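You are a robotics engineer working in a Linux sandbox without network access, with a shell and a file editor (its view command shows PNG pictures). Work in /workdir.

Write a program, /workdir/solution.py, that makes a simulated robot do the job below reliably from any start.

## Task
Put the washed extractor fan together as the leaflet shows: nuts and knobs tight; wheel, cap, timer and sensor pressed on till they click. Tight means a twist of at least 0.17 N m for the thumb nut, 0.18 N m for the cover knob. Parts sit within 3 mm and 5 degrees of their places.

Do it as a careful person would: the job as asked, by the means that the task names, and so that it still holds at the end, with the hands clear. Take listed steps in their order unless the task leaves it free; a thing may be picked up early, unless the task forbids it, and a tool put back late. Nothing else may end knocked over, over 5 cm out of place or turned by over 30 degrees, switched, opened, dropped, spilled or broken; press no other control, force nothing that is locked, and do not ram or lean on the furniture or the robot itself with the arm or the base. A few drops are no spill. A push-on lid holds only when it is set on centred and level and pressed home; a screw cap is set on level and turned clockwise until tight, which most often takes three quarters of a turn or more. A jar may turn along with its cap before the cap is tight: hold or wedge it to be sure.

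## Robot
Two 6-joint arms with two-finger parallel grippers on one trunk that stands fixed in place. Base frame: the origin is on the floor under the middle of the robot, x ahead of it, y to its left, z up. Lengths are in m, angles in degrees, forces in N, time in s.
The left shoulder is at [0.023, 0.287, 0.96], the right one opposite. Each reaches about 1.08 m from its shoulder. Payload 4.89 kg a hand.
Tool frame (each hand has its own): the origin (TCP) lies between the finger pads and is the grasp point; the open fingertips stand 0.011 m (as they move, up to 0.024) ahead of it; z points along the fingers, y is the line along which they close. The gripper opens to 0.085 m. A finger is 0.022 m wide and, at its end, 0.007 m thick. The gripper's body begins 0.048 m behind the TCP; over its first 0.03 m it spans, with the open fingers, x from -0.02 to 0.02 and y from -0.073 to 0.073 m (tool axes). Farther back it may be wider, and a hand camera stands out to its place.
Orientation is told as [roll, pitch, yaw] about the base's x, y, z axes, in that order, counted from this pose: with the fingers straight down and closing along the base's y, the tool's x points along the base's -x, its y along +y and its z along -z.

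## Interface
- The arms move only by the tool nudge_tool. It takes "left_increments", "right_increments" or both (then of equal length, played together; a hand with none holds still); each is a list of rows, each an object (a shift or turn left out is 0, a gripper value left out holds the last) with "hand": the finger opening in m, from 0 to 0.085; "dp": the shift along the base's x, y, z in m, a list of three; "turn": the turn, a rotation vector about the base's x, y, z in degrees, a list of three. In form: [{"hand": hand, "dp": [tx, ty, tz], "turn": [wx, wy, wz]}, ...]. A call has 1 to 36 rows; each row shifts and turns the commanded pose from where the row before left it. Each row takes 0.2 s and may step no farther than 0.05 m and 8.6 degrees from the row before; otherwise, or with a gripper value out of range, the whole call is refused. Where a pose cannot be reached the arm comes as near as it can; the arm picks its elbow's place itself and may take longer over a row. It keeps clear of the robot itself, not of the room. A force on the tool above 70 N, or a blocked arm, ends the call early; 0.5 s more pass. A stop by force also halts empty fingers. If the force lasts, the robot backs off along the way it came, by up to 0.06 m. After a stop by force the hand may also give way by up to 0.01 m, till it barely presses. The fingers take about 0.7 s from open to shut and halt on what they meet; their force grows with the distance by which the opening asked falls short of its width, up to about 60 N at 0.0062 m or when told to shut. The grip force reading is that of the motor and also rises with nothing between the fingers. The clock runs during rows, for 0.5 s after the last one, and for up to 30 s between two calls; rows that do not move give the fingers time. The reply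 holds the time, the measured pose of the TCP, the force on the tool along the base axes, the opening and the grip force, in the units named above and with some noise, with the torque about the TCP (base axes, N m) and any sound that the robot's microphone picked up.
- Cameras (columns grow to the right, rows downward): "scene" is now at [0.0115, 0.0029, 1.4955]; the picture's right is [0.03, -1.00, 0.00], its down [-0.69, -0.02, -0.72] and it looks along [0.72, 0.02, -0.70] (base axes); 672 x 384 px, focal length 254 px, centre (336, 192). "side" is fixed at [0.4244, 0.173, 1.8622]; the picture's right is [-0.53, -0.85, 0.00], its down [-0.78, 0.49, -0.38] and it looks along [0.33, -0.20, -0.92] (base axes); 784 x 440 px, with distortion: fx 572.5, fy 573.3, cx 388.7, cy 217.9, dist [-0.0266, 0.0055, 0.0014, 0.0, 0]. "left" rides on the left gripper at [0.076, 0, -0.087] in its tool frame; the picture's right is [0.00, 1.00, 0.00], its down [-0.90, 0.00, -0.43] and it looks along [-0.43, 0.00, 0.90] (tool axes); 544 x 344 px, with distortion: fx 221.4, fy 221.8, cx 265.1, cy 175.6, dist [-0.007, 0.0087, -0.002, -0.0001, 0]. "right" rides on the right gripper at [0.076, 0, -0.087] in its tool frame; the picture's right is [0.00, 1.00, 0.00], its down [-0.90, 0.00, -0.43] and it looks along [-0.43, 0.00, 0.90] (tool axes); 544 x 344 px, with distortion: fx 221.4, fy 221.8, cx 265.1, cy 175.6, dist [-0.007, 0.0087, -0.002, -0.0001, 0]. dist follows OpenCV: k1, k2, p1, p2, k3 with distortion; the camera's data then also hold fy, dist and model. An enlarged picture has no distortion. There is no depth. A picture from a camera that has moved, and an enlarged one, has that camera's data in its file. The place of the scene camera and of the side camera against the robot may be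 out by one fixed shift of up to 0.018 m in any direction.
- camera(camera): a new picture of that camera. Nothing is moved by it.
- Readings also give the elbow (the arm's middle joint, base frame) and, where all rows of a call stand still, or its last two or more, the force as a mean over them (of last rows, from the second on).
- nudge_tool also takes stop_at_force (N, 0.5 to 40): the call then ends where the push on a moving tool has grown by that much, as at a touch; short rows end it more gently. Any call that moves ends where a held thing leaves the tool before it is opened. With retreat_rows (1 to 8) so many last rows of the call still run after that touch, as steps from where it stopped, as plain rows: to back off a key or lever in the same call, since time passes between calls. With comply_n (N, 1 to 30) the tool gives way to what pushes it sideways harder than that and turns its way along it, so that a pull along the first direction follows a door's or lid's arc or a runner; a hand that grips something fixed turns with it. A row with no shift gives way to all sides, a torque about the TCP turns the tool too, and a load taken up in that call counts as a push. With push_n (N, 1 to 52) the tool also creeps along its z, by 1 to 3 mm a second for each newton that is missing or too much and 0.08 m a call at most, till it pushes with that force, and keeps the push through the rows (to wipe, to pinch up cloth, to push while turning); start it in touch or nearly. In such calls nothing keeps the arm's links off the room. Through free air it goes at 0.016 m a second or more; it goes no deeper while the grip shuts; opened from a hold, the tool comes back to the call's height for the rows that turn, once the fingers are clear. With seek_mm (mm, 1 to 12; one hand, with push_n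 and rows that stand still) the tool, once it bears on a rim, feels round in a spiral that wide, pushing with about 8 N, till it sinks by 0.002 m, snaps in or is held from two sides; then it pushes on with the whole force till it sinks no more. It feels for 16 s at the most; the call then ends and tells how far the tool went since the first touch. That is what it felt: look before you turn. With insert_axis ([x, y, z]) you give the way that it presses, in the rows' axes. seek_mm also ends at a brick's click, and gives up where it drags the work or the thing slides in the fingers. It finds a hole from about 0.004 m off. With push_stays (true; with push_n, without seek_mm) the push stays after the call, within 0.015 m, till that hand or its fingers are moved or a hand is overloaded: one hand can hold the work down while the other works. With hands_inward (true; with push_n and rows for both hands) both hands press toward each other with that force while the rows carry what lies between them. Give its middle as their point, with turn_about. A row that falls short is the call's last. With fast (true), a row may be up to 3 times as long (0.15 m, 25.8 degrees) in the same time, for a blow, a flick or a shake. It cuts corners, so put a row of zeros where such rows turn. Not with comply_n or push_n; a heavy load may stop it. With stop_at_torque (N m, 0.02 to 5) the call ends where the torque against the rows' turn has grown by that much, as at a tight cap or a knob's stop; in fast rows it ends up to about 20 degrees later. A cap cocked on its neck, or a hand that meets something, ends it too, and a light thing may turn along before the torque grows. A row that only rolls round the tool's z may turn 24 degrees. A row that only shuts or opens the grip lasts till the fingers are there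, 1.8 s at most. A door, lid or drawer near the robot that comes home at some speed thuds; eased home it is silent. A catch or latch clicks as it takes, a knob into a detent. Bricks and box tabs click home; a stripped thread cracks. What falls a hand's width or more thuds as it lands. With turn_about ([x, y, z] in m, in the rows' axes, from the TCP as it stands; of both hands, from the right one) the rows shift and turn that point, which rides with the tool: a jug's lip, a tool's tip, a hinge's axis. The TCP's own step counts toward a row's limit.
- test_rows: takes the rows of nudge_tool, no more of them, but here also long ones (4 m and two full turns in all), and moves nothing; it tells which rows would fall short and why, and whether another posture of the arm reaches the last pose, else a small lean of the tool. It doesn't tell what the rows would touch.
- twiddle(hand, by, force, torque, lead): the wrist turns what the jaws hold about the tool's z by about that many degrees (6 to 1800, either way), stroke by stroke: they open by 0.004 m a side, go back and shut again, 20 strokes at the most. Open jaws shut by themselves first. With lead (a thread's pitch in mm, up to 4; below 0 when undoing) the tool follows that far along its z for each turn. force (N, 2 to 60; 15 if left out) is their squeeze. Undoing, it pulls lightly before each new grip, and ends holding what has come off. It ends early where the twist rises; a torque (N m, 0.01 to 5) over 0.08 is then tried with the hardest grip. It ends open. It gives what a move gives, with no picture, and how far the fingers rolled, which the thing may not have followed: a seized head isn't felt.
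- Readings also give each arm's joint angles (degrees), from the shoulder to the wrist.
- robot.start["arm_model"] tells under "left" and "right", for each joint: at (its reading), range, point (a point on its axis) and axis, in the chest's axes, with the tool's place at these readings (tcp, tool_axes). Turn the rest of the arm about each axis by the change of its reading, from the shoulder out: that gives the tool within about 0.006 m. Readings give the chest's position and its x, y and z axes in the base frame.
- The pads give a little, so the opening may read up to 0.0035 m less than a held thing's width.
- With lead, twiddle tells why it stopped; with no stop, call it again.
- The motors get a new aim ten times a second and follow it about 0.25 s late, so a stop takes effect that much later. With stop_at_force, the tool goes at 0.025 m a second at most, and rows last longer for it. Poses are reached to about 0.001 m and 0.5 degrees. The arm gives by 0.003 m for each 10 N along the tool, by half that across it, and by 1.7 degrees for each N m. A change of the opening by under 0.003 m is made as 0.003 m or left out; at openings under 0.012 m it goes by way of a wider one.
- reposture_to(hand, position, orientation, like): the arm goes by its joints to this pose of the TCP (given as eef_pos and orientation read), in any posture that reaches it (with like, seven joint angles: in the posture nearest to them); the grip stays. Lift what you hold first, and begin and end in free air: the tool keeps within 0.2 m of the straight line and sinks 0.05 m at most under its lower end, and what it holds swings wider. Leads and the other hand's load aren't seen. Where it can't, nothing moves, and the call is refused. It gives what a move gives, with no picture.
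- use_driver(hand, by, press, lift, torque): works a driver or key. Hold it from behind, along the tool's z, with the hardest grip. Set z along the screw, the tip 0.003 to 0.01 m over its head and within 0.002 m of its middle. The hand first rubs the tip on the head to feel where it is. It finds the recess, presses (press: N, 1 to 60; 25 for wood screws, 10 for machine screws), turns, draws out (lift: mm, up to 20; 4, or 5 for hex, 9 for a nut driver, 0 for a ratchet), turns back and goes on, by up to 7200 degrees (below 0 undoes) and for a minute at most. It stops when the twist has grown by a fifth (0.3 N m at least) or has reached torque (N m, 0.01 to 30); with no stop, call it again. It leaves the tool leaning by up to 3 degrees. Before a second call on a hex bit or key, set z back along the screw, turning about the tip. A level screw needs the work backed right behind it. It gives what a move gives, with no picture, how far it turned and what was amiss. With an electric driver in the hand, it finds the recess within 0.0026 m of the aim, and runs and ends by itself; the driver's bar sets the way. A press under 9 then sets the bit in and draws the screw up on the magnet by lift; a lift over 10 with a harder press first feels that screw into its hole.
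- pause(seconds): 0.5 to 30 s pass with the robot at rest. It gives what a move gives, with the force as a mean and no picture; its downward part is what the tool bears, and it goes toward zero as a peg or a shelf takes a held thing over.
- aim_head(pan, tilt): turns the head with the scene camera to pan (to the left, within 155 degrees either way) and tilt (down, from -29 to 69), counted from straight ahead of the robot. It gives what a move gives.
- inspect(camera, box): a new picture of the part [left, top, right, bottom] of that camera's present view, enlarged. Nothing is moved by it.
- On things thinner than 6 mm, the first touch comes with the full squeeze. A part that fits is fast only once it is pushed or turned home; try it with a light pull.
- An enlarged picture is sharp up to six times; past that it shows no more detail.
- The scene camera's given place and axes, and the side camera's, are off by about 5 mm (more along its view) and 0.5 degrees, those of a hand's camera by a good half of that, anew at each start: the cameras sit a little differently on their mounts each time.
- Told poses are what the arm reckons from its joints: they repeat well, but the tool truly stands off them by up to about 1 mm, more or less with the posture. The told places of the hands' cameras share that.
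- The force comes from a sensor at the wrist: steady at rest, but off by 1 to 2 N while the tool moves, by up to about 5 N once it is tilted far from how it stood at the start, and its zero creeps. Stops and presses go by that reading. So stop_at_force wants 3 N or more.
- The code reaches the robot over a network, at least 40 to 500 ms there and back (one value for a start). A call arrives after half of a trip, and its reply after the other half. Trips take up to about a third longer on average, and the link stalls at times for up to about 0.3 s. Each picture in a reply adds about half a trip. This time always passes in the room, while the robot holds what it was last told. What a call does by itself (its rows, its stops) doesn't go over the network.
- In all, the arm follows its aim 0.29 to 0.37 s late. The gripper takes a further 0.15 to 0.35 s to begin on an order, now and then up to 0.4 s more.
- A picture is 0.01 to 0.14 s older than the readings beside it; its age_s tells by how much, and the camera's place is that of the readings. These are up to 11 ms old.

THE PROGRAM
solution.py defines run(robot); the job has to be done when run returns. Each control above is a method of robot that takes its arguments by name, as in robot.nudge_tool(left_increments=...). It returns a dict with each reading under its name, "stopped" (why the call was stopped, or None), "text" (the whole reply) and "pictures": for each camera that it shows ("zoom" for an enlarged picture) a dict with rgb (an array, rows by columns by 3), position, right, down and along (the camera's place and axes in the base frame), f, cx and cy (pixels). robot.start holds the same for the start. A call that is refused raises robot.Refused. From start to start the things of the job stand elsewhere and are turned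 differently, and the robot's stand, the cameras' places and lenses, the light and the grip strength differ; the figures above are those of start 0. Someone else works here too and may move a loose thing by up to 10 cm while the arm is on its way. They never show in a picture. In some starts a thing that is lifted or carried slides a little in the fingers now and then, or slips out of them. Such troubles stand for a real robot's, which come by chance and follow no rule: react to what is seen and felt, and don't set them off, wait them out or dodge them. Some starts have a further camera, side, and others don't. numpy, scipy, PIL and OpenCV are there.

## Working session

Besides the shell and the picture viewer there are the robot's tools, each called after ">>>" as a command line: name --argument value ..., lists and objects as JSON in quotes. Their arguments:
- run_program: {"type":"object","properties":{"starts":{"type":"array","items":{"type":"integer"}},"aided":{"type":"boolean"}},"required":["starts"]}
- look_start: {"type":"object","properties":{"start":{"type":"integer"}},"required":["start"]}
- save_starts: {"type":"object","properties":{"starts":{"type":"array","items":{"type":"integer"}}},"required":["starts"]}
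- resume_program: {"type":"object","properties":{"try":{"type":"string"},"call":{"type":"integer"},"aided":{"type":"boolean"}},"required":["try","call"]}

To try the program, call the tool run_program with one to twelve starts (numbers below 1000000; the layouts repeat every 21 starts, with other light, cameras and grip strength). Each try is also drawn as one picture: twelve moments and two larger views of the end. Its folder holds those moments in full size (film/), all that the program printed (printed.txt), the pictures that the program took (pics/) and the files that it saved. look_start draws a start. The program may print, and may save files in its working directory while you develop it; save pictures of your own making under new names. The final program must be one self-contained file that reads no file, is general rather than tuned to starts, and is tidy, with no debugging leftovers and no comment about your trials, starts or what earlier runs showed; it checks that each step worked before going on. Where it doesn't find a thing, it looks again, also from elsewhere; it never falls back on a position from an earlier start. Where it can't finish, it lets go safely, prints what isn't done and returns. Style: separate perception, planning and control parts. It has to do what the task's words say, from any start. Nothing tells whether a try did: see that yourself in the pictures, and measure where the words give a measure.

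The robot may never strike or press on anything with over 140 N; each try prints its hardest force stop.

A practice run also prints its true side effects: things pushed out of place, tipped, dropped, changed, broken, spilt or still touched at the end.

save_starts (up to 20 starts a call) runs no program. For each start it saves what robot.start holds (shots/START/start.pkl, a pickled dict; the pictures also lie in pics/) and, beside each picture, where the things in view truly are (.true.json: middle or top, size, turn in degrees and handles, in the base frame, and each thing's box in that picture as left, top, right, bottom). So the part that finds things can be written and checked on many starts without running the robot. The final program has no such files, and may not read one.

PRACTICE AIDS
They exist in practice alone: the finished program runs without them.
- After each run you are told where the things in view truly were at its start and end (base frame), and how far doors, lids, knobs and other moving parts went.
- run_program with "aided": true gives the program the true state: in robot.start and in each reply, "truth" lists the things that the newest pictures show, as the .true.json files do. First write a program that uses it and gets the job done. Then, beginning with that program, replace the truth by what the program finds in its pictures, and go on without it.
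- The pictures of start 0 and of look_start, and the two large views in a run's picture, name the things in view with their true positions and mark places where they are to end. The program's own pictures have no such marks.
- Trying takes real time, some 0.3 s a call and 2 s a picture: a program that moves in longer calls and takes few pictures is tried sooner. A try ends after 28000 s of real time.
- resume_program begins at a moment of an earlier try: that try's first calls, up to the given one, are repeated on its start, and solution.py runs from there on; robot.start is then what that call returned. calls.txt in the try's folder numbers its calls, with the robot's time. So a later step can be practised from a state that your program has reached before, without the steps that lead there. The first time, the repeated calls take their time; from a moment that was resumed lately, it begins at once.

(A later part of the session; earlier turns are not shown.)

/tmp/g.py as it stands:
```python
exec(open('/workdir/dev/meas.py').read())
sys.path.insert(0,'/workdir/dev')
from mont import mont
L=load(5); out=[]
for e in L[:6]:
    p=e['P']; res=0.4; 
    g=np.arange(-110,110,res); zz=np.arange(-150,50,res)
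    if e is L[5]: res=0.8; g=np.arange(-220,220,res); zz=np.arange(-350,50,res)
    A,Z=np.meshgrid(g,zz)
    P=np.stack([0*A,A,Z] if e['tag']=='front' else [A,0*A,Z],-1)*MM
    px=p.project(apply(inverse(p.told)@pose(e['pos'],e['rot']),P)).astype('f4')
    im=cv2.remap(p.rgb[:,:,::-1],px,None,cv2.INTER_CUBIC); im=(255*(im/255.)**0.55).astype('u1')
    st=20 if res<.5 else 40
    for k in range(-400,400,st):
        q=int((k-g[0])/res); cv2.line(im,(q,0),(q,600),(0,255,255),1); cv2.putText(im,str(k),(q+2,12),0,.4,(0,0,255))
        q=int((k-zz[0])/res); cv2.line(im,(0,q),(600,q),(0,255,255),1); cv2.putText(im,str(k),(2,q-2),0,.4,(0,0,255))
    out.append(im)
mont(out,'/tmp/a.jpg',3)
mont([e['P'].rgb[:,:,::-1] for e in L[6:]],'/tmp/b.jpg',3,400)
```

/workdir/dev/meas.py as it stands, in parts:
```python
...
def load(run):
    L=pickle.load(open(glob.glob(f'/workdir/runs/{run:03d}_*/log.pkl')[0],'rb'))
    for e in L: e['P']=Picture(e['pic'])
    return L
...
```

```bash
cd /workdir; ls; ls dev dev/src runs; cat dev/src/00_head.py dev/src/10_geometry.py dev/src/20_shapes.py
```

```text
dev
pics
runs
shots
solution.py
start0
dev:
e1.py
e2.py
e3.py
e4.py
e5.py
e6.py
e7.py
m_all.py
m_parts.py
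m_plate.py
m_plate2.py
meas.py
mont.py
src
xlib.py

dev/src:
00_head.py
10_geometry.py
20_shapes.py
30_edges.py

runs:
002_start0
003_start0
004_start0
005_start0
006_start0
007_start0
008_start0
009_start0
"""Puts the extractor fan together as its leaflet shows."""

import math
from collections import namedtuple

import cv2
import numpy as np
from scipy.spatial.transform import Rotation

PIXEL_MIDDLE = 0.5
FAINT_EDGE = 0.05


# ======================================================================================
# Geometry: poses are 4 x 4 matrices, lengths are in m, angles in degrees
# ======================================================================================

MM = 0.001
UP = np.array([0.0, 0.0, 1.0])
TOOL_DOWN = np.diag([-1.0, 1.0, -1.0])


def unit(v):
    v = np.asarray(v, float)
    return v / np.maximum(np.linalg.norm(v, axis=-1, keepdims=True), 1e-12)


def turn(vector):
    """The rotation matrix of a rotation vector."""
    return cv2.Rodrigues(np.radians(np.asarray(vector, float)))[0]


def turn_vector(rotation):
    return Rotation.from_matrix(rotation).as_rotvec(degrees=True)


def rot_x(angle):
    return turn([angle, 0, 0])


def rot_y(angle):
    return turn([0, angle, 0])


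def rot_z(angle):
    return turn([0, 0, angle])


def pose(position=(0, 0, 0), rotation=None):
    result = np.eye(4)
    result[:3, 3] = position
    if rotation is not None:
        result[:3, :3] = rotation
    return result


def inverse(frame):
    return pose(-frame[:3, :3].T @ frame[:3, 3], frame[:3, :3].T)


def apply(frame, points):
    return np.asarray(points, float) @ frame[:3, :3].T + frame[:3, 3]


def shifted(frame, shift):
    return pose(frame[:3, 3] + shift, frame[:3, :3])


def small_pose(six):
    """The pose of a shift in mm and a rotation vector."""
    return pose(np.asarray(six[:3]) * MM, turn(six[3:6]))


def wrap(angle, period=360.0):
    return (angle + period / 2) % period - period / 2


def heading(vector):
    return math.degrees(math.atan2(vector[1], vector[0]))


def angle_between(a, b):
    return math.degrees(math.acos(np.clip(unit(a) @ unit(b), -1, 1)))


def tool_rotation(yaw, pitch=0.0):
    """Fingers down, then pitched about their closing line and turned about the vertical."""
    return rot_z(yaw) @ rot_y(pitch) @ TOOL_DOWN


# ======================================================================================
# Shapes: wire models for finding things, with the solids that hide the wires
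# ======================================================================================

def ring_points(radius, count, phase=0.0):
    angles = np.radians(phase) + np.arange(count) * 2 * np.pi / count
    return radius * np.stack([np.cos(angles), np.sin(angles)], 1)


def rectangle(size_x, size_y):
    return np.array([[1, 1], [-1, 1], [-1, -1], [1, -1]]) * [size_x / 2, size_y / 2]


def prism_planes(outline, low, high):
    """Rows (n, d) with n.x <= d inside an upright prism over a convex outline."""
    side = np.roll(outline, -1, 0) - outline
    normals = unit(np.stack([side[:, 1], -side[:, 0], 0 * side[:, 0]], 1))
    walls = np.c_[normals, (normals[:, :2] * outline).sum(1)]
    return np.vstack([walls, [0, 0, 1, high], [0, 0, -1, -low]])


def ray_span(planes, starts, rays):
    """Where each ray enters and leaves a convex solid, as multiples of its length."""
    speed = rays @ planes[:, :3].T
    room = planes[:, 3] - starts @ planes[:, :3].T
    at = room / np.where(np.abs(speed) < 1e-12, 1e-12, speed)
    return np.where(speed < 0, at, -np.inf).max(1), np.where(speed >= 0, at, np.inf).min(1)


class Shape:
    """A rigid thing, built in mm from upright boxes, prisms and turned profiles."""

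    SKIN = 0.25 * MM

    def __init__(self, spacing=1.5):
        self.spacing = spacing * MM
        self.points, self.tangents = np.zeros((0, 3)), np.zeros((0, 3))
        self.cones, self.fillets = [], []
        self.solids, self.hulls = [], []

    def _wire(self, points, tangents):
        self.points = np.vstack([self.points, points])
        self.tangents = np.vstack([self.tangents, unit(tangents)])

    def _steps(self, length):
        count = max(2, int(length / self.spacing + 0.37))
        return (np.arange(count)[:, None] + 0.5) / count

    def line(self, a, b, trim=0.0):
        a, b = np.array(a) * MM, np.array(b) * MM
        cut = unit(b - a) * trim * MM
        points = a + cut + self._steps(np.linalg.norm(b - a)) * (b - a - 2 * cut)
        self._wire(points, np.tile(b - a, (len(points), 1)))
        return self

    def circle(self, radius, z, at=(0, 0)):
        flat = ring_points(1.0, max(12, len(self._steps(2 * np.pi * radius * MM))))
        self._wire(np.c_[flat * radius + at, np.full(len(flat), z)] * MM,
                   np.c_[-flat[:, 1], flat[:, 0], np.zeros(len(flat))])
        return self

    def loop(self, outline, z, trim=0.0):
        for a, b in zip(outline, np.roll(outline, -1, 0)):
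            self.line([*a, z], [*b, z], trim)
        return self

    def solid(self, outline, low, high, cavity=None):
        outer = prism_planes(outline * MM, low * MM, high * MM)
        inner = None if cavity is None else prism_planes(cavity * MM, low * MM - 1, high * MM + 1)
        self.solids.append((outer, inner))
        self.hulls.append(np.vstack([np.c_[outline, np.full(len(outline), z)] for z in (low, high)]) * MM)
        return self

    def prism(self, outline, low, high, cavity=None, foot=True, trim=0.0):
        self.solid(outline, low, high, cavity).loop(outline, high, trim)
        if foot:
            self.loop(outline, low, trim)
        if cavity is not None:
            self.loop(cavity, high, trim)
        if len(outline) == 4 and high - low > 6:
            for corner in outline:
                self.line([*corner, low], [*corner, high], max(trim, 1.0))
        return self

    def block(self, size, low, radius, at=(0, 0)):
        """A box whose edges are rounded."""
        middle, half = np.array([*at, low + size[2] / 2]), np.array(size) / 2 - radius
        inset = 0.3 * radius
        self.solid(rectangle(size[0] - 2 * inset, size[1] - 2 * inset) + at, low + inset, low + size[2] - inset)
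        for along, first, second in (np.roll(np.eye(3), k, 0) for k in range(3)):
            for a, b in ((first, second), (first, -second), (-first, second), (-first, -second)):
                steps = self._steps(2 * half @ along * MM) * 2 - 1
                if half @ along > 2:
                    axis = (middle + (a + b + steps * along) * half) * MM
                    self.fillets.append((axis, along, a, b, radius * MM))
        return self

    def turned(self, profile, at=(0, 0), bore=None, rims=None):
        """A profile of (radius, z) from the bottom up; rims lists the corners that show as edges."""
        cavity = None if bore is None else ring_points(bore, 24) + at
        for (r0, z0), (r1, z1) in zip(profile, profile[1:]):
            if z1 > z0:
                self.solid(ring_points(min(r0, r1), 24) + at, z0, z1, cavity)
                self.cones.append((np.array(at) * MM, r0 * MM, z0 * MM, r1 * MM, z1 * MM))
        for index in range(len(profile)) if rims is None else rims:
            self.circle(*profile[index], at)
        if bore is not None:
            self.circle(bore, profile[-1][1], at)
        return self

    def wires(self, eye):
        """Points and directions of the edges and of the outlines that round faces show to an eye."""
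        points, tangents = [self.points], [self.tangents]
        for at, r0, z0, r1, z1 in self.cones:
            away = eye[:2] - at
            grazing = (r0 + (r1 - r0) / (z1 - z0) * (eye[2] - z0)) / max(np.linalg.norm(away), 1e-9)
            if abs(grazing) > 0.95 or z1 - z0 < 1.5 * MM:
                continue
            for side in (1, -1):
                angle = math.atan2(away[1], away[0]) + side * math.acos(grazing)
                out = np.array([math.cos(angle), math.sin(angle)])
                a, b = np.r_[at + r0 * out, z0], np.r_[at + r1 * out, z1]
                points.append(a + self._steps(z1 - z0) * (b - a))
                tangents.append(np.tile(unit(b - a), (len(points[-1]), 1)))
        for axis, along, a, b, radius in self.fillets:
            on_a, on_b = (eye - axis[0]) @ a, (eye - axis[0]) @ b
            if on_a > 0 or on_b > 0:
                out = a + b if min(on_a, on_b) > 0 else abs(on_b) * a + abs(on_a) * b
                points.append(axis + radius * unit(out))
                tangents.append(np.tile(along, (len(axis), 1)))
        return np.vstack(points), np.vstack(tangents)

    def hides(self, points, eye, grow=-SKIN):
        """Which points this shape, grown all round by so much, hides from an eye."""
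        rays = eye - points
        hidden = np.zeros(len(points), bool)
        for outer, inner in self.solids:
            enter, leave = ray_span(outer + [0, 0, 0, grow], points, rays)
            enter, leave = np.maximum(enter, 0), np.minimum(leave, 1)
            hit = enter < leave
            if inner is not None and hit.any():
                hole_enter, hole_leave = ray_span(inner - [0, 0, 0, grow], points, rays)
                hit &= (hole_enter > enter) | (hole_leave < leave)
            hidden |= hit
        return hidden
```

```bash
cd /workdir; cat dev/src/30_edges.py; cat dev/meas.py; cat dev/xlib.py
```

```text
# ======================================================================================
# Perception: pictures, and fitting shapes to the edges in them
# ======================================================================================

class Picture:
    """One picture without distortion, with the told pose of its camera."""

    def __init__(self, data):
        self.f, self.centre = float(data["f"]), np.array([data["cx"], data["cy"]], float)
        self.rgb = np.asarray(data["rgb"])
        if "dist" in data:
            lens = np.array([[self.f, 0, self.centre[0]], [0, data["fy"], self.centre[1]], [0, 0, 1]])
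            plain = lens.copy()
            plain[1, 1] = self.f
            self.rgb = cv2.undistort(self.rgb, lens, np.asarray(data["dist"], float), None, plain)
        axes = np.array([data["right"], data["down"], data["along"]], float).T
        self.told = pose(data["position"], Rotation.from_matrix(axes).as_matrix())
        self.size = np.array(self.rgb.shape[1::-1])
        self._blurred = {}

    def features(self, blur):
        """Log brightness and two colour channels, in which shadows show little."""
        blur = round(blur * 2) / 2
        if blur not in self._blurred:
            log = np.log(cv2.GaussianBlur(self.rgb.astype(np.float32), (0, 0), blur) + 14)
            mix = np.array([[0.33, 0.34, 0.33], [1.2, -1.2, 0], [-0.5, -0.5, 1.0]], np.float32)
            self._blurred[blur] = cv2.transform(log, mix)
        return self._blurred[blur]

    def project(self, points):
        """Pixels of points that are given in the camera's frame."""
        return points[..., :2] / np.maximum(points[..., 2:], 1e-3) * self.f + self.centre - PIXEL_MIDDLE

    def rays(self, pixels):
        flat = (np.asarray(pixels, float) + PIXEL_MIDDLE - self.centre) / self.f
        return np.concatenate([flat, np.ones_like(flat[..., :1])], -1)

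    def contains(self, pixels, border=3):
        return ((pixels >= border) & (pixels <= self.size - 1 - border)).all(-1)


def sample(image, pixels):
    flat = pixels.reshape(len(pixels), -1, 2).astype(np.float32)
    values = cv2.remap(image, flat, None, cv2.INTER_LINEAR, borderMode=cv2.BORDER_REPLICATE)
    return values.reshape(*pixels.shape[:-1], -1)


def visible_wires(picture, shape, in_camera, screens=()):
    """The wire points in view, with their pixels and the directions across them.

    screens are (shape, pose in the camera, margin) of the other things that may hide them.
    """
    eye = inverse(in_camera)[:3, 3]
    points, tangents = shape.wires(eye)
    seen = apply(in_camera, points)
    pixels = picture.project(seen)
    along = picture.project(apply(in_camera, points + tangents * MM)) - pixels
    keep = picture.contains(pixels) & (seen[:, 2] > 0.02)
    keep &= np.linalg.norm(along, axis=1) > 0.15 * MM * picture.f / np.maximum(seen[:, 2], 0.02)
    keep[keep] = ~shape.hides(points[keep], eye)
    for screen, screen_pose, margin in screens:
        into = inverse(screen_pose)
        keep[keep] = ~screen.hides(apply(into, seen[keep]), into[:3, 3], margin)
    along = unit(along[keep])
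    return points[keep], pixels[keep], np.c_[-along[:, 1], along[:, 0]], keep


def find_edges(picture, pixels, across, reach):
    """For each pixel the offset of the likeliest edge across it, and how clear that edge is (0 to 1)."""
    step = max(0.5, reach / 10)
    blur = max(1.0, step)
    count = int(math.ceil((reach + 1.5) / step)) + 1
    offsets = np.arange(-count, count + 1) * step
    along = np.c_[across[:, 1], -across[:, 0]]
    grid = (pixels[:, None, None] + across[:, None, None] * offsets[:, None, None]
            + along[:, None, None] * (np.array([-2.0, 0.0, 2.0]) * blur)[:, None])
    profile = sample(picture.features(blur), grid).mean(2)
    slope = np.linalg.norm(profile[:, 2:] - profile[:, :-2], axis=2) * (blur + 0.5) / step
    before, middle, after = slope[:, :-2], slope[:, 1:-1], slope[:, 2:]
    clear = middle ** 2 / (middle ** 2 + FAINT_EDGE ** 2)
    offsets = offsets[2:-2]
    merit = np.where((middle > before) & (middle >= after), clear * middle ** 0.3, 0)
    best = np.argmax(merit * np.exp(-1.5 * (offsets / reach) ** 2), 1)
    rows = np.arange(len(pixels))
    low, peak, high = before[rows, best], middle[rows, best], after[rows, best]
    fine = np.clip(0.5 * (low - high) / np.minimum(low - 2 * peak + high, -1e-9), -0.5, 0.5)
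    return offsets[best] + fine * step, np.where(merit[rows, best] > 0, clear[rows, best], 0)


Sight = namedtuple("Sight", "picture shape place screens")
Fit = namedtuple("Fit", "values support share")


def fit_edges(sights, spread, reaches=(4, 2.5, 1.5, 1, 0.7, 0.5), start=None):
    """Find the values for which the shapes' wires lie on the pictures' edges.

    Each sight's place(values) gives its shape's pose in its camera. spread tells how far from
    zero each value is expected, reaches how far (mm) edges are sought in each round. The
    support is the part of the wires in view that found an edge, the share the part in view.
    """
    spread = np.asarray(spread, float)
    values = np.zeros(len(spread)) if start is None else np.array(start, float)
    support = share = 0.0
    for reach in reaches:
        slopes, misses, clears, scales, total = [], [], [], [], 0
        for sight in sights:
            in_camera = sight.place(values)
            points, pixels, across, keep = visible_wires(sight.picture, sight.shape, in_camera, sight.screens)
            total += len(keep)
            if len(points) < 5:
                continue
            per_mm = sight.picture.f * MM / np.median(apply(in_camera, points)[:, 2])
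            offsets, clear = find_edges(sight.picture, pixels, across, max(1.5, reach * per_mm))
            moved = [sight.picture.project(apply(sight.place(values + nudge), points)) - pixels
                     for nudge in np.eye(len(values)) * 0.01]
            slopes.append((np.array(moved) * across).sum(2).T / 0.01 / per_mm)
            misses.append(offsets / per_mm)
            clears.append(clear)
            scales.append(np.full(len(points), max(0.35 * reach, 0.5 / per_mm)))
        if not slopes:
            return Fit(values, 0.0, 0.0)
        slope, miss, clear, scale = (np.concatenate(part) for part in (slopes, misses, clears, scales))
        change = np.zeros(len(values))
        for _ in range(6):
            weight = clear / (1 + ((miss - slope @ change) / scale) ** 2) ** 2 / (4 * scale) ** 2
            normal = (slope.T * weight) @ slope + np.diag(spread ** -2)
            change = np.linalg.solve(normal, (slope.T * weight) @ miss - values / spread ** 2)
        values = values + change
        support = float(np.mean(clear * np.exp(-0.125 * ((miss - slope @ change) / scale) ** 2)))
        share = len(miss) / total
    return Fit(values, support, share)
import pickle,glob,sys
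for f in ('00_head','10_geometry','20_shapes','30_edges'): exec(open(f'/workdir/dev/src/{f}.py').read())
np.set_printoptions(precision=3,suppress=True,linewidth=200)
def draw(pic,shape,T,screens=(),scale=2,im=None,col=(0,255,255)):
    if im is None: im=cv2.resize(pic.rgb[:,:,::-1],None,fx=scale,fy=scale,interpolation=cv2.INTER_CUBIC)
    _,px,_,_=visible_wires(pic,shape,T,screens)
    for p in (px+0.5)*scale-0.5: cv2.circle(im,(int(p[0]*16),int(p[1]*16)),12,col,-1,cv2.LINE_AA,4)
    return im
def measure(views,build,dims,free,place,spread,reaches,start=None,verbose=True,screens=None):
    """joint fit of dims and pose values. place(values,view)->model in camera"""
    dims=dict(dims); spread=np.r_[spread,[3.0]*len(free)]; n=len(spread)-len(free)
    x=np.zeros(n) if start is None else np.array(start,float)
    for reach in reaches:
        sh=build(dims); shs=[build({**dims,k:dims[k]+1e-3}) for k in free]
        A,B,C,S=[],[],[],[]
        for v in views:
            pic=v['P']; T=place(x,v)
            pts,px,ac,keep=visible_wires(pic,sh,T,screens(v) if screens else ())
            if len(pts)<5: continue
            per=pic.f*MM/np.median(apply(T,pts)[:,2])
            off,cl=find_edges(pic,px,ac,max(1.5,reach*per))
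            J=[((pic.project(apply(place(x+d,v),pts))-px)*ac).sum(1)/0.01 for d in np.eye(n)*0.01]
            eye=inverse(T)[:3,3]
            for s in shs:
                w=s.wires(eye)[0]
                J.append(((pic.project(apply(T,w[keep]))-px)*ac).sum(1)/1e-3 if len(w)==len(keep) else 0*off)
            A.append(np.array(J).T/per);B.append(off/per);C.append(cl);S.append(np.full(len(off),max(.35*reach,.5/per)))
        A,B,C,S=[np.concatenate(q) for q in (A,B,C,S)]
        d=np.zeros(len(spread))
        for _ in range(6):
            w=C/(1+((B-A@d)/S)**2)**2/(4*S)**2
            N=(A.T*w)@A+np.diag(spread**-2.); d=np.linalg.solve(N,(A.T*w)@B-np.r_[x,np.zeros(len(free))]/spread**2)
        x=x+d[:n]
        for k,q in zip(free,d[n:]): dims[k]+=q
        r=B-A@d
    sd=np.sqrt(np.diag(np.linalg.inv(N)))
    if verbose:
        print('x',x,'medres',np.median(abs(r[C>.5])).round(3),'n',len(r))
        print(', '.join(f'{k}={dims[k]:.2f}'+(f'(±{s:.1f})' if s>.15 else '') for k,s in zip(free,sd[n:])))
    return x,dims
def load(run):
    L=pickle.load(open(glob.glob(f'/workdir/runs/{run:03d}_*/log.pkl')[0],'rb'))
    for e in L: e['P']=Picture(e['pic'])
    return L
MOUNT=pose([0.076,0,-0.087],Rotation.from_euler('xyz',[-25.46,0,90],degrees=True).as_matrix())
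def tcpmode(L):
    for e in L:
        C=e['P'].told; Rt=C[:3,:3]@MOUNT[:3,:3].T
        e['tool']=pose(e['pos'],Rt); e['P'].told=e['tool']@MOUNT
    return L
CAL0={'right':[1.696,-0.992,-2.76,0.072,-0.552,0.202],'left':[1.927,-1.575,3.174,-0.067,-0.072,0.334]}
import numpy as np, pickle, math, time
from scipy.spatial.transform import Rotation as Rot
R0=np.diag([-1.,1,-1])
def rz(a): return Rot.from_euler('z',a,degrees=True).as_matrix()
def ry(a): return Rot.from_euler('y',a,degrees=True).as_matrix()
def rx(a): return Rot.from_euler('x',a,degrees=True).as_matrix()
def ori(yaw=0,pitch=0,roll=0): return rz(yaw)@ry(pitch)@rx(roll)@R0
CAM=np.array([0.076,0,-0.087]); CAL=np.array([-0.4302,0,0.9027])
class X:
    def __init__(s,robot):
        s.r=robot; s.st=dict(robot.start); s.log=[]
    def up(s,r):
        s.st.update({k:v for k,v in r.items()}); return r
    def pos(s,h): return np.array(s.st[h+'_eef_pos'])
    def rot(s,h): return Rot.from_euler('xyz',s.st[h+'_orientation'],degrees=True).as_matrix()@R0
    def brief(s,h,tag=''):
        t=s.st
        print(tag,t['clock'],t[h+'_eef_pos'],t[h+'_orientation'],'F',t[h+'_force'],'T',t[h+'_wrist_torque'],t[h+'_finger_gap'],t[h+'_gripper_force'],'STOP' if t.get('stopped') else '',[l[:110] for l in t['text'].split('\n') if not l.startswith(('left_','right_','chest','head','clock','left joints','right joints'))])
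    def go(s,h,p=None,R=None,hand=None,step=0.04,ang=8,yaw=None,hold=1,**kw):
        p0,Ra=s.pos(h),s.rot(h)
        p=p0 if p is None else np.array(p,float); R=Ra if R is None else R
        rv=Rot.from_matrix(R@Ra.T).as_rotvec(degrees=True)
        n=int(max(1,math.ceil(np.linalg.norm(p-p0)/step),math.ceil(np.linalg.norm(rv)/ang)))
        rows=[{'dp':((p-p0)/n).tolist(),'turn':(rv/n).tolist()} for _ in range(n)]+[{} for _ in range(hold)]
        if hand is not None: rows[0]['hand']=hand
        for i in range(0,len(rows),36):
            r=s.up(s.r.nudge_tool(**{h+'_increments':rows[i:i+36]},**kw))
            if r['stopped']: break
        return r
    def rows(s,h,rows,**kw): return s.up(s.r.nudge_tool(**{h+'_increments':rows},**kw))
    def proj(s,h,P):
        R=s.rot(h); c=s.pos(h)+R@CAM; d=R.T@(np.array(P)-c)
        al=d@CAL; return 265.1+221.4*d[1]/al,175.6+221.8*(d@np.array([-0.9027,0,-0.4302]))/al,al
    def zoom(s,h,P,half,tag=''):
        u,v,al=s.proj(h,P); k=max(221.4*half/al,344/12)
        box=[u-k*544/344,v-k,u+k*544/344,v+k]
        box=[int(max(0,box[0])),int(max(0,box[1])),int(min(544,box[2])),int(min(344,box[3]))]
        r=s.r.inspect(camera=h,box=box)
        pic=r['pictures']['zoom']; s.log.append(dict(pic=pic,pos=s.pos(h),rot=s.rot(h),hand=h,tag=tag,box=box,truth=r.get('truth')))
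        return pic
    def snap(s,h,tag=''):
        r=s.r.camera(camera=h); pic=r['pictures'][h]
        s.log.append(dict(pic=pic,pos=s.pos(h),rot=s.rot(h),hand=h,tag=tag,truth=r.get('truth'))); return pic
    def view(s,h,P,yaw,pitch,dist,off=0):
        """camera at dist from P, P seen 'off' degrees above the picture's middle"""
        R=ori(yaw,pitch); d=R@ry(off)@CAL
        return np.array(P)-dist*d-R@CAM,R
    def save(s): pickle.dump(s.log,open('log.pkl','wb'))
    def truth(s,name): return [t for t in s.r.start['truth'] if t['name']==name]
PL=np.array([0.8152,0.0,0.763])
def fine(x,h,p,R,**k):
    x.go(h,p,R,hold=2,**k)
    for _ in range(3):
        if np.linalg.norm(x.pos(h)-p)<0.00025 and np.linalg.norm(Rot.from_matrix(R@x.rot(h).T).as_rotvec(degrees=True))<0.15: break
        x.go(h,p,R,hold=2)
def tr(x,name):
    for t in x.st.get('truth') or []:
        if t['name']==name: print('   truth',t['name'],t['centre'],t['yaw'],t['tilt'])
def pick(x,h,xy,tip,yaw,w,up=0.9,grip=0.0):
    R=ori(yaw); x.go(h,[*x.pos(h)[:2],max(up,x.pos(h)[2])]); x.go(h,[*xy,up],R,hand=w+0.014)
    fine(x,h,np.array([*xy,0.74+tip+0.024]),R); x.brief(h,'at')
    x.rows(h,[{'hand':grip},{},{}]); x.brief(h,'shut')
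    x.go(h,[*xy,up],R,hold=3); x.brief(h,'lifted'); x.zoom(h,x.pos(h)+[0,0,-0.03],0.04,'held')
```

```bash
cd /workdir; cat dev/m_plate2.py dev/m_parts.py; ls shots/0 shots/0/pics; cat dev/mont.py
```

```text
exec(open('/workdir/dev/m_plate.py').read().split("if __name__")[0])
x,D=pickle.load(open('/tmp/plate.pkl','rb'))
D.update(tx=33,tix=27,t0=52,ty=43,tiy=37,t1=-60,fy=21,fiy=15,f1=-54,fx=67,fix=61,f0=-38,fh=15,qr=7.7,sr=6.1)
x,D=measure(L,build,D,list(D),place,sp,(1,1,.7,.5,.5,.4,.4),x)
pickle.dump((x,D),open('/tmp/plate2.pkl','wb'))
sh=build(D)
# per-pose residual shift of the plate
for mode in ('cam','tcp'):
    if mode=='tcp':
        for e in L:
            C=e['P'].told; e['P'].told=pose(e['pos']+C[:3,:3]@rot_z(-90)@rot_x(0)@np.zeros(3),C[:3,:3])
            Rt=C[:3,:3]@Rotation.from_euler('xyz',[-25.46,0,90],degrees=True).as_matrix().T
            e['P'].told[:3,3]+=Rt@[0.076,0,-0.087]
        x,D=measure(L,build,D,list(D),place,sp,(1.5,1,.7,.5,.5,.4,.4),x); sh=build(D)
    for i in range(0,len(L),5):
        S=[Sight(v['P'],sh,(lambda q,v=v:place(x,v)@small_pose(q)),()) for v in L[i:i+5]]
        f=fit_edges(S,[2,2,2,.001,.001,1],(1,.7,.5,.5))
        print(mode,L[i]['hand'],f.values[[0,1,2,5]].round(2),round(f.support,2))
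exec(open('/workdir/dev/meas.py').read())
from mont import mont
L=tcpmode(load(3)+load(4))
_x=pickle.load(open('/tmp/cal0.pkl','rb')); CAL0={'right':_x[6:12],'left':_x[12:18]}
def G(d): return type('o',(),d)
def motor(d):
    g=G(d); s=Shape(1.5)
    s.turned([(g.r,0),(g.r,g.h)]).circle(g.r,g.b0).circle(g.r,g.b1)
    s.prism(rectangle(g.sx,g.sy),g.h,g.sh,foot=False)
    for k in (1,-1): s.circle(g.hr,g.sh,(0,k*g.hy))
    s.turned([(g.br,g.sh),(g.br,g.bh),(g.tr,g.bh),(g.tr,g.th-1),(g.tr-1,g.th)],rims=[0,1,4])
    return s
def nut(d):
    g=G(d); s=Shape(1); s.turned([(g.nr,0),(g.nr,g.z0)],rims=[0]).prism(ring_points(g.r,12),g.z0,g.h).circle(g.hr,g.h); return s
def cap(d):
    g=G(d); s=Shape(1); s.turned([(g.r,0),(g.r,g.h),(g.r2,g.h2)]); return s
def filt(d):
    g=G(d); s=Shape(1.5); s.block((g.x,g.y,g.h),0,g.f)
    for k in (1,-1):
        c=[(k*g.x/2,g.iy/2,g.z0),(k*g.x/2,g.iy/2,g.z1),(k*g.x/2,-g.iy/2,g.z1),(k*g.x/2,-g.iy/2,g.z0)]
        for a,b in zip(c,c[1:]+c[:1]): s.line(a,b)
    return s
def sensor(d):
    g=G(d); s=Shape(1); s.turned([(g.r0,0),(g.r,g.z0),(g.r,g.z1),(g.r1,g.h)],rims=[0,3])
    for k in range(3):
        for e in (-1,1): s.circle(g.r,g.s0+k*g.sp+e*g.sw)
    return s
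def wheel(d):
    g=G(d); s=Shape(2); s.turned([(g.r,0),(g.r,g.t)],rims=[0]).turned([(g.r,g.h-g.t2),(g.r,g.h)],bore=g.ri).turned([(g.hr,g.t),(g.hr,g.hh)],bore=g.b); return s
def timer(d):
    g=G(d); s=Shape(1); s.block((g.x,g.y,g.h),0,g.f).turned([(g.r,g.h),(g.r,g.dh)],(g.dx,g.dy)); return s
def knob(d):
    g=G(d); s=Shape(1); s.turned([(g.nr,0),(g.nr,g.z0)],rims=[0]).prism(ring_points(g.r,12),g.z0,g.z1).prism(ring_points(g.r2,12),g.z1,g.h,foot=False); return s
def cover(d):
    g=G(d); s=Shape(3); s.prism(rectangle(g.x,g.y),0,g.h,trim=2).block((g.hx,g.hy,g.hh-g.h+4),g.h-4,g.f)
    for k in (1,-1): s.circle(g.r,g.h,(k*g.ox,0))
    return s
J={'fan motor':(motor,dict(r=24,h=31,b0=10,b1=20,sx=20,sy=106,sh=33,hr=4,hy=42,br=7.5,bh=48,tr=3,th=88),pose([.851,-.19,.74],rot_z(-162))),
'thumb nut':(nut,dict(r=12.4,h=12.5,nr=7,z0=3,hr=3.5),pose([.777,-.188,.74],rot_z(57))),
'shaft cap':(cap,dict(r=9,h=8,r2=8,h2=11),pose([.809,-.313,.74])),
'filter cassette':(filt,dict(f=1.5,x=14,y=60,h=50,iy=50,z0=5,z1=45),pose([.786,-.395,.74],rot_z(-123))),
'humidity sensor':(sensor,dict(r0=8,r=9,z0=1,z1=31,r1=6.5,h=34,s0=21,sp=3,sw=.4),pose([.669,-.359,.749],rot_z(5)@rot_y(90))@pose([0,0,-.017])),
'blower wheel':(wheel,dict(r=46,t=2,h=26,t2=2,ri=41,hr=11,hh=32,b=3.5),pose([.651,-.225,.74])),
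'timer module':(timer,dict(f=2,x=36,y=26,h=34,r=6,dh=36,dx=0,dy=0),pose([.662,-.13,.753],rot_z(66)@rot_x(90))@pose([0,0,-.017])),
'cover knob':(knob,dict(nr=9,z0=4,z1=17,r=15,r2=12,h=20),pose([.688,.341,.74],rot_z(-52))),
'fan cover':(cover,dict(f=2,x=224,y=164,h=100,hx=64,hy=12,hh=117,r=4,ox=92),pose([.875,.325,.74],rot_z(43)))}
out=[]
for name in sys.argv[1:] or J:
    b,D,T=J[name]; V=[e for e in L if e['tag']==name]
    def place(x,v): return inverse(v['P'].told@small_pose(CAL0[v['hand']]))@pose(T[:3,3]+x[:3]*MM,rot_z(x[3])@T[:3,:3])
    print(name)
    x,_=measure(V,b,D,[],place,[1,1,.01,2],(2,1.5,1),verbose=False)
    x,D=measure(V,b,D,list(D),place,[1,1,.01,2],(3,2,2,1.5,1,1,.7,.5,.4,.4),x)
    out+=[draw(V[i]['P'],b(D),place(x,V[i])) for i in (2,)]
mont(out,'/tmp/a.jpg',3,600)
shots/0:
pics
start.pkl

shots/0/pics:
000_left.json
000_left.png
000_left.true.json
000_right.json
000_right.png
000_right.true.json
000_scene.json
000_scene.png
000_scene.true.json
000_side.json
000_side.png
000_side.true.json
import sys,cv2,numpy as np
def mont(files,out,cols=3,w=None,rot=False):
    ims=[cv2.imread(f) if isinstance(f,str) else f for f in files]
    if rot: ims=[cv2.rotate(i,cv2.ROTATE_180) for i in ims]
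    w=w or max(i.shape[1] for i in ims); 
    ims=[cv2.resize(i,(w,int(i.shape[0]*w/i.shape[1])),interpolation=cv2.INTER_AREA if i.shape[1]>w else cv2.INTER_CUBIC) for i in ims]
    h=max(i.shape[0] for i in ims)
    ims=[cv2.copyMakeBorder(i,0,h-i.shape[0],0,0,cv2.BORDER_CONSTANT) for i in ims]
    while len(ims)%cols: ims.append(np.zeros_like(ims[0]))
    cv2.imwrite(out,np.vstack([np.hstack(ims[i:i+cols]) for i in range(0,len(ims),cols)]))
if __name__=='__main__':
    mont(sys.argv[4:],sys.argv[1],int(sys.argv[2]),abs(int(sys.argv[3])) or None,int(sys.argv[3])<0)
```

View /workdir/start0/pics/000_scene.png

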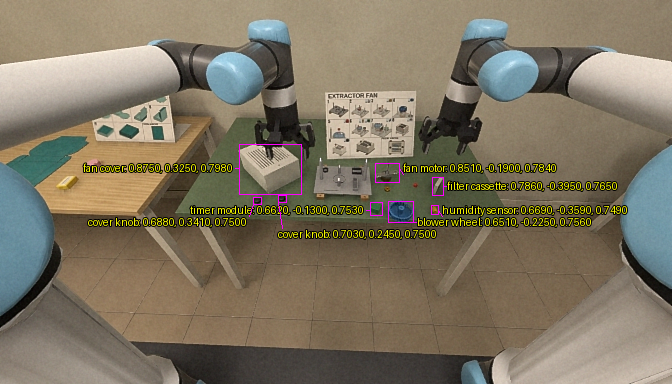

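View /workdir/start0/pics/000_side.png

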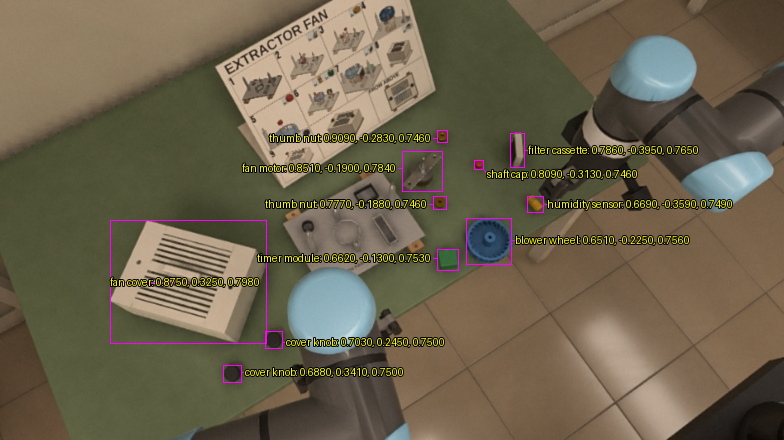

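```bash
cd /workdir; cat dev/m_plate.py | head -40; python3 - <<'E'
import pickle,json
s=pickle.load(open('shots/0/start.pkl','rb'))
print(s.keys())
print(json.dumps(s['arm_model']['right']))
print(open('shots/0/pics/000_scene.true.json').read()[:2500])
E
```

```text
exec(open('/workdir/dev/meas.py').read())
L=[e for e in load(4) if e['tag']=='plate']
def build(d):
    g=type('o',(),d); s=Shape(3)
    s.prism(rectangle(g.px,g.py),-g.pt,0,trim=2)
    s.turned([(g.ro,0),(g.ro,g.rh)],(g.rx,g.ry),bore=g.ri,rims=[1])
    for k in (1,-1):
        s.turned([(g.sr,0),(g.sr,g.sh),(g.tr,g.sh),(g.tr,g.st-1),(g.tr-1,g.st)],(g.rx+k*g.sx,g.ry),rims=[0,1,4])
        s.turned([(g.qr,0),(g.qr2,g.qh),(g.tr,g.qh),(g.tr,g.qt-1),(g.tr-1,g.qt)],(g.qx,k*g.qy),rims=[0,1,4])
        s.prism(rectangle(g.bx,g.by)+[0,k*g.bo],-g.bh,-g.pt,trim=1)
    s.turned([(g.hr,0),(g.hr,g.hh)],(g.hx,g.hy),bore=g.hi)
    s.prism(rectangle(g.tx,g.ty)+[g.t0,g.t1],0,g.th,cavity=rectangle(g.tix,g.tiy)+[g.t0,g.t1],trim=1)
    s.prism(rectangle(g.fx,g.fy)+[g.f0,g.f1],0,g.fh,cavity=rectangle(g.fix,g.fiy)+[g.f0,g.f1],trim=1)
    return s
D=dict(px=174,py=234,pt=5,ro=28,ri=25,rh=7,rx=0,ry=16,sr=7,sh=32,tr=3,st=48,sx=40,qr=8,qr2=8,qh=97,qt=112,qx=0,qy=91,bx=208,by=30,bo=88,bh=20,hr=13,hi=9.5,hh=14,hx=52,hy=78,tx=33,ty=43,tix=27,tiy=37,t0=52,t1=-60,th=14,fx=67,fy=21,fix=61,fiy=15,f0=-38,f1=-52,fh=22)
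def place(x,v):
    c=x[6:12] if v['hand']=='right' else x[12:18]
    o=x[18:21]*MM if v['hand']=='left' else np.zeros(3)
    return inverse(v['P'].told@small_pose(c))@pose(np.array([0.815,0,0.761])+o)@small_pose(x[:6])
sp=np.r_[[10,10,10,.01,.01,3],[3,3,3,.3,.3,.3]*2,[1,1,1]]
if __name__=='__main__':
    x,_=measure(L[::5],build,D,[],place,sp,(6,5,4,3,2))
    x,D=measure(L[::5],build,D,list(D),place,sp,(4,4,3,3,2,2,1.5),x)
    x,D=measure(L,build,D,list(D),place,sp,(2,1.5,1,1,.7,.5,.5),x)
    pickle.dump((x,D),open('/tmp/plate.pkl','wb'))
    from mont import mont
    mont([draw(L[i]['P'],build(D),place(x,L[i])) for i in (16,17,15,31)],'/tmp/a.jpg',2,900)
dict_keys(['stopped', 'text', 'clock', 'left_eef_pos', 'left_orientation', 'left_force', 'left_wrist_torque', 'left_finger_gap', 'left_gripper_force', 'left_joint angles', 'left_elbow', 'right_eef_pos', 'right_orientation', 'right_force', 'right_wrist_torque', 'right_finger_gap', 'right_gripper_force', 'right_joint angles', 'right_elbow', 'chest position', 'chest axes', 'head pan, tilt', 'pictures', 'arm_model'])
{"at": [1.62, 5.45, 0.0, 92.9, 98.39, 89.99, 1.65], "range": [[-170.0, 170.0], [-95.0, 112.0], [0.0, 0.0], [2.0, 164.0], [-66.0, 273.0], [-170.0, 170.0], [-175.0, 175.0]], "point": [[0.06, -0.42, 0.0], [0.0561, -0.2821, 0.0], [0.0561, -0.2821, 0.0], [0.1001, -0.4119, 0.4231], [0.4878, -0.4009, 0.3661], [0.4842, -0.274, 0.3661], [0.5842, -0.2711, 0.2662]], "axis": [[0.0, 0.0, 1.0], [-0.0283, 0.9996, 0.0], [0.0, 0.0, 0.0], [-0.0283, 0.9996, 0.0], [0.0283, -0.9996, 0.0], [-0.9996, -0.0283, -0.0006], [0.0006, 0.0002, -1.0]], "slides": [false, false, false, false, false, false, false], "tcp": [0.5843, -0.2711, 0.1242], "tool_axes": [[-1.0, 0.0006, -0.0006], [0.0006, 1.0, 0.0002], [0.0006, 0.0002, -1.0]]}
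{"time_s": 0.0, "things": [{"name": "fan motor", "centre": [0.851, -0.19, 0.784], "size": [0.048, 0.106, 0.088], "yaw": -162.0, "tilt": 0, "foot_top_z": [0.74, 0.828], "box": [375, 163, 399, 182]}, {"name": "filter cassette", "centre": [0.786, -0.395, 0.765], "size": [0.014, 0.06, 0.05], "yaw": -123.0, "tilt": 0, "foot_top_z": [0.74, 0.79], "box": [432, 177, 443, 195]}, {"name": "fan cover", "centre": [0.875, 0.325, 0.798], "size": [0.224, 0.164, 0.117], "yaw": 43.0, "tilt": 0, "foot_top_z": [0.74, 0.857], "box": [239, 144, 301, 194]}, {"name": "thumb nut", "centre": [0.777, -0.188, 0.746], "size": [0.025, 0.025, 0.013], "yaw": 57.0, "tilt": 0, "foot_top_z": [0.74, 0.753]}, {"name": "thumb nut", "centre": [0.909, -0.283, 0.746], "size": [0.025, 0.025, 0.013], "yaw": -103.0, "tilt": 0, "foot_top_z": [0.74, 0.753]}, {"name": "blower wheel", "centre": [0.651, -0.225, 0.756], "size": [0.092, 0.092, 0.032], "yaw": 5.0, "tilt": 0, "foot_top_z": [0.74, 0.772], "box": [388, 201, 413, 222]}, {"name": "shaft cap", "centre": [0.809, -0.313, 0.746], "size": [0.018, 0.018, 0.012], "yaw": -147.0, "tilt": 0, "foot_top_z": [0.74, 0.752]}, {"name": "timer module", "centre": [0.662, -0.13, 0.753], "size": [0.036, 0.026, 0.034], "yaw": 66.0, "tilt": 90, "foot_top_z": [0.74, 0.766], "box": [370, 202, 382, 215]}, {"name": "humidity sensor", "centre": [0.669, -0.359, 0.749], "size": [0.018, 0.018, 0.034], "yaw": 5.0, "tilt": 90, "foot_top_z": [0.74, 0.758], "box": [431, 205, 438, 214]}, {"name": "cover knob", "centre": [0.688, 0.341, 0.75], "size": [0.03, 0.03, 0.02], "yaw": -52.0, "tilt": 0, "foot_top_z": [0.74, 0.76], "box": [253, 197, 261, 204]}, {"name": "cover knob", "centre": [0.703, 0.245, 0.75], "size": [0.03, 0.03, 0.02], "yaw": 160.0, "tilt": 0, "foot_top_z": [0.74, 0.76], "box": [278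, 195, 286, 202]}]}
```

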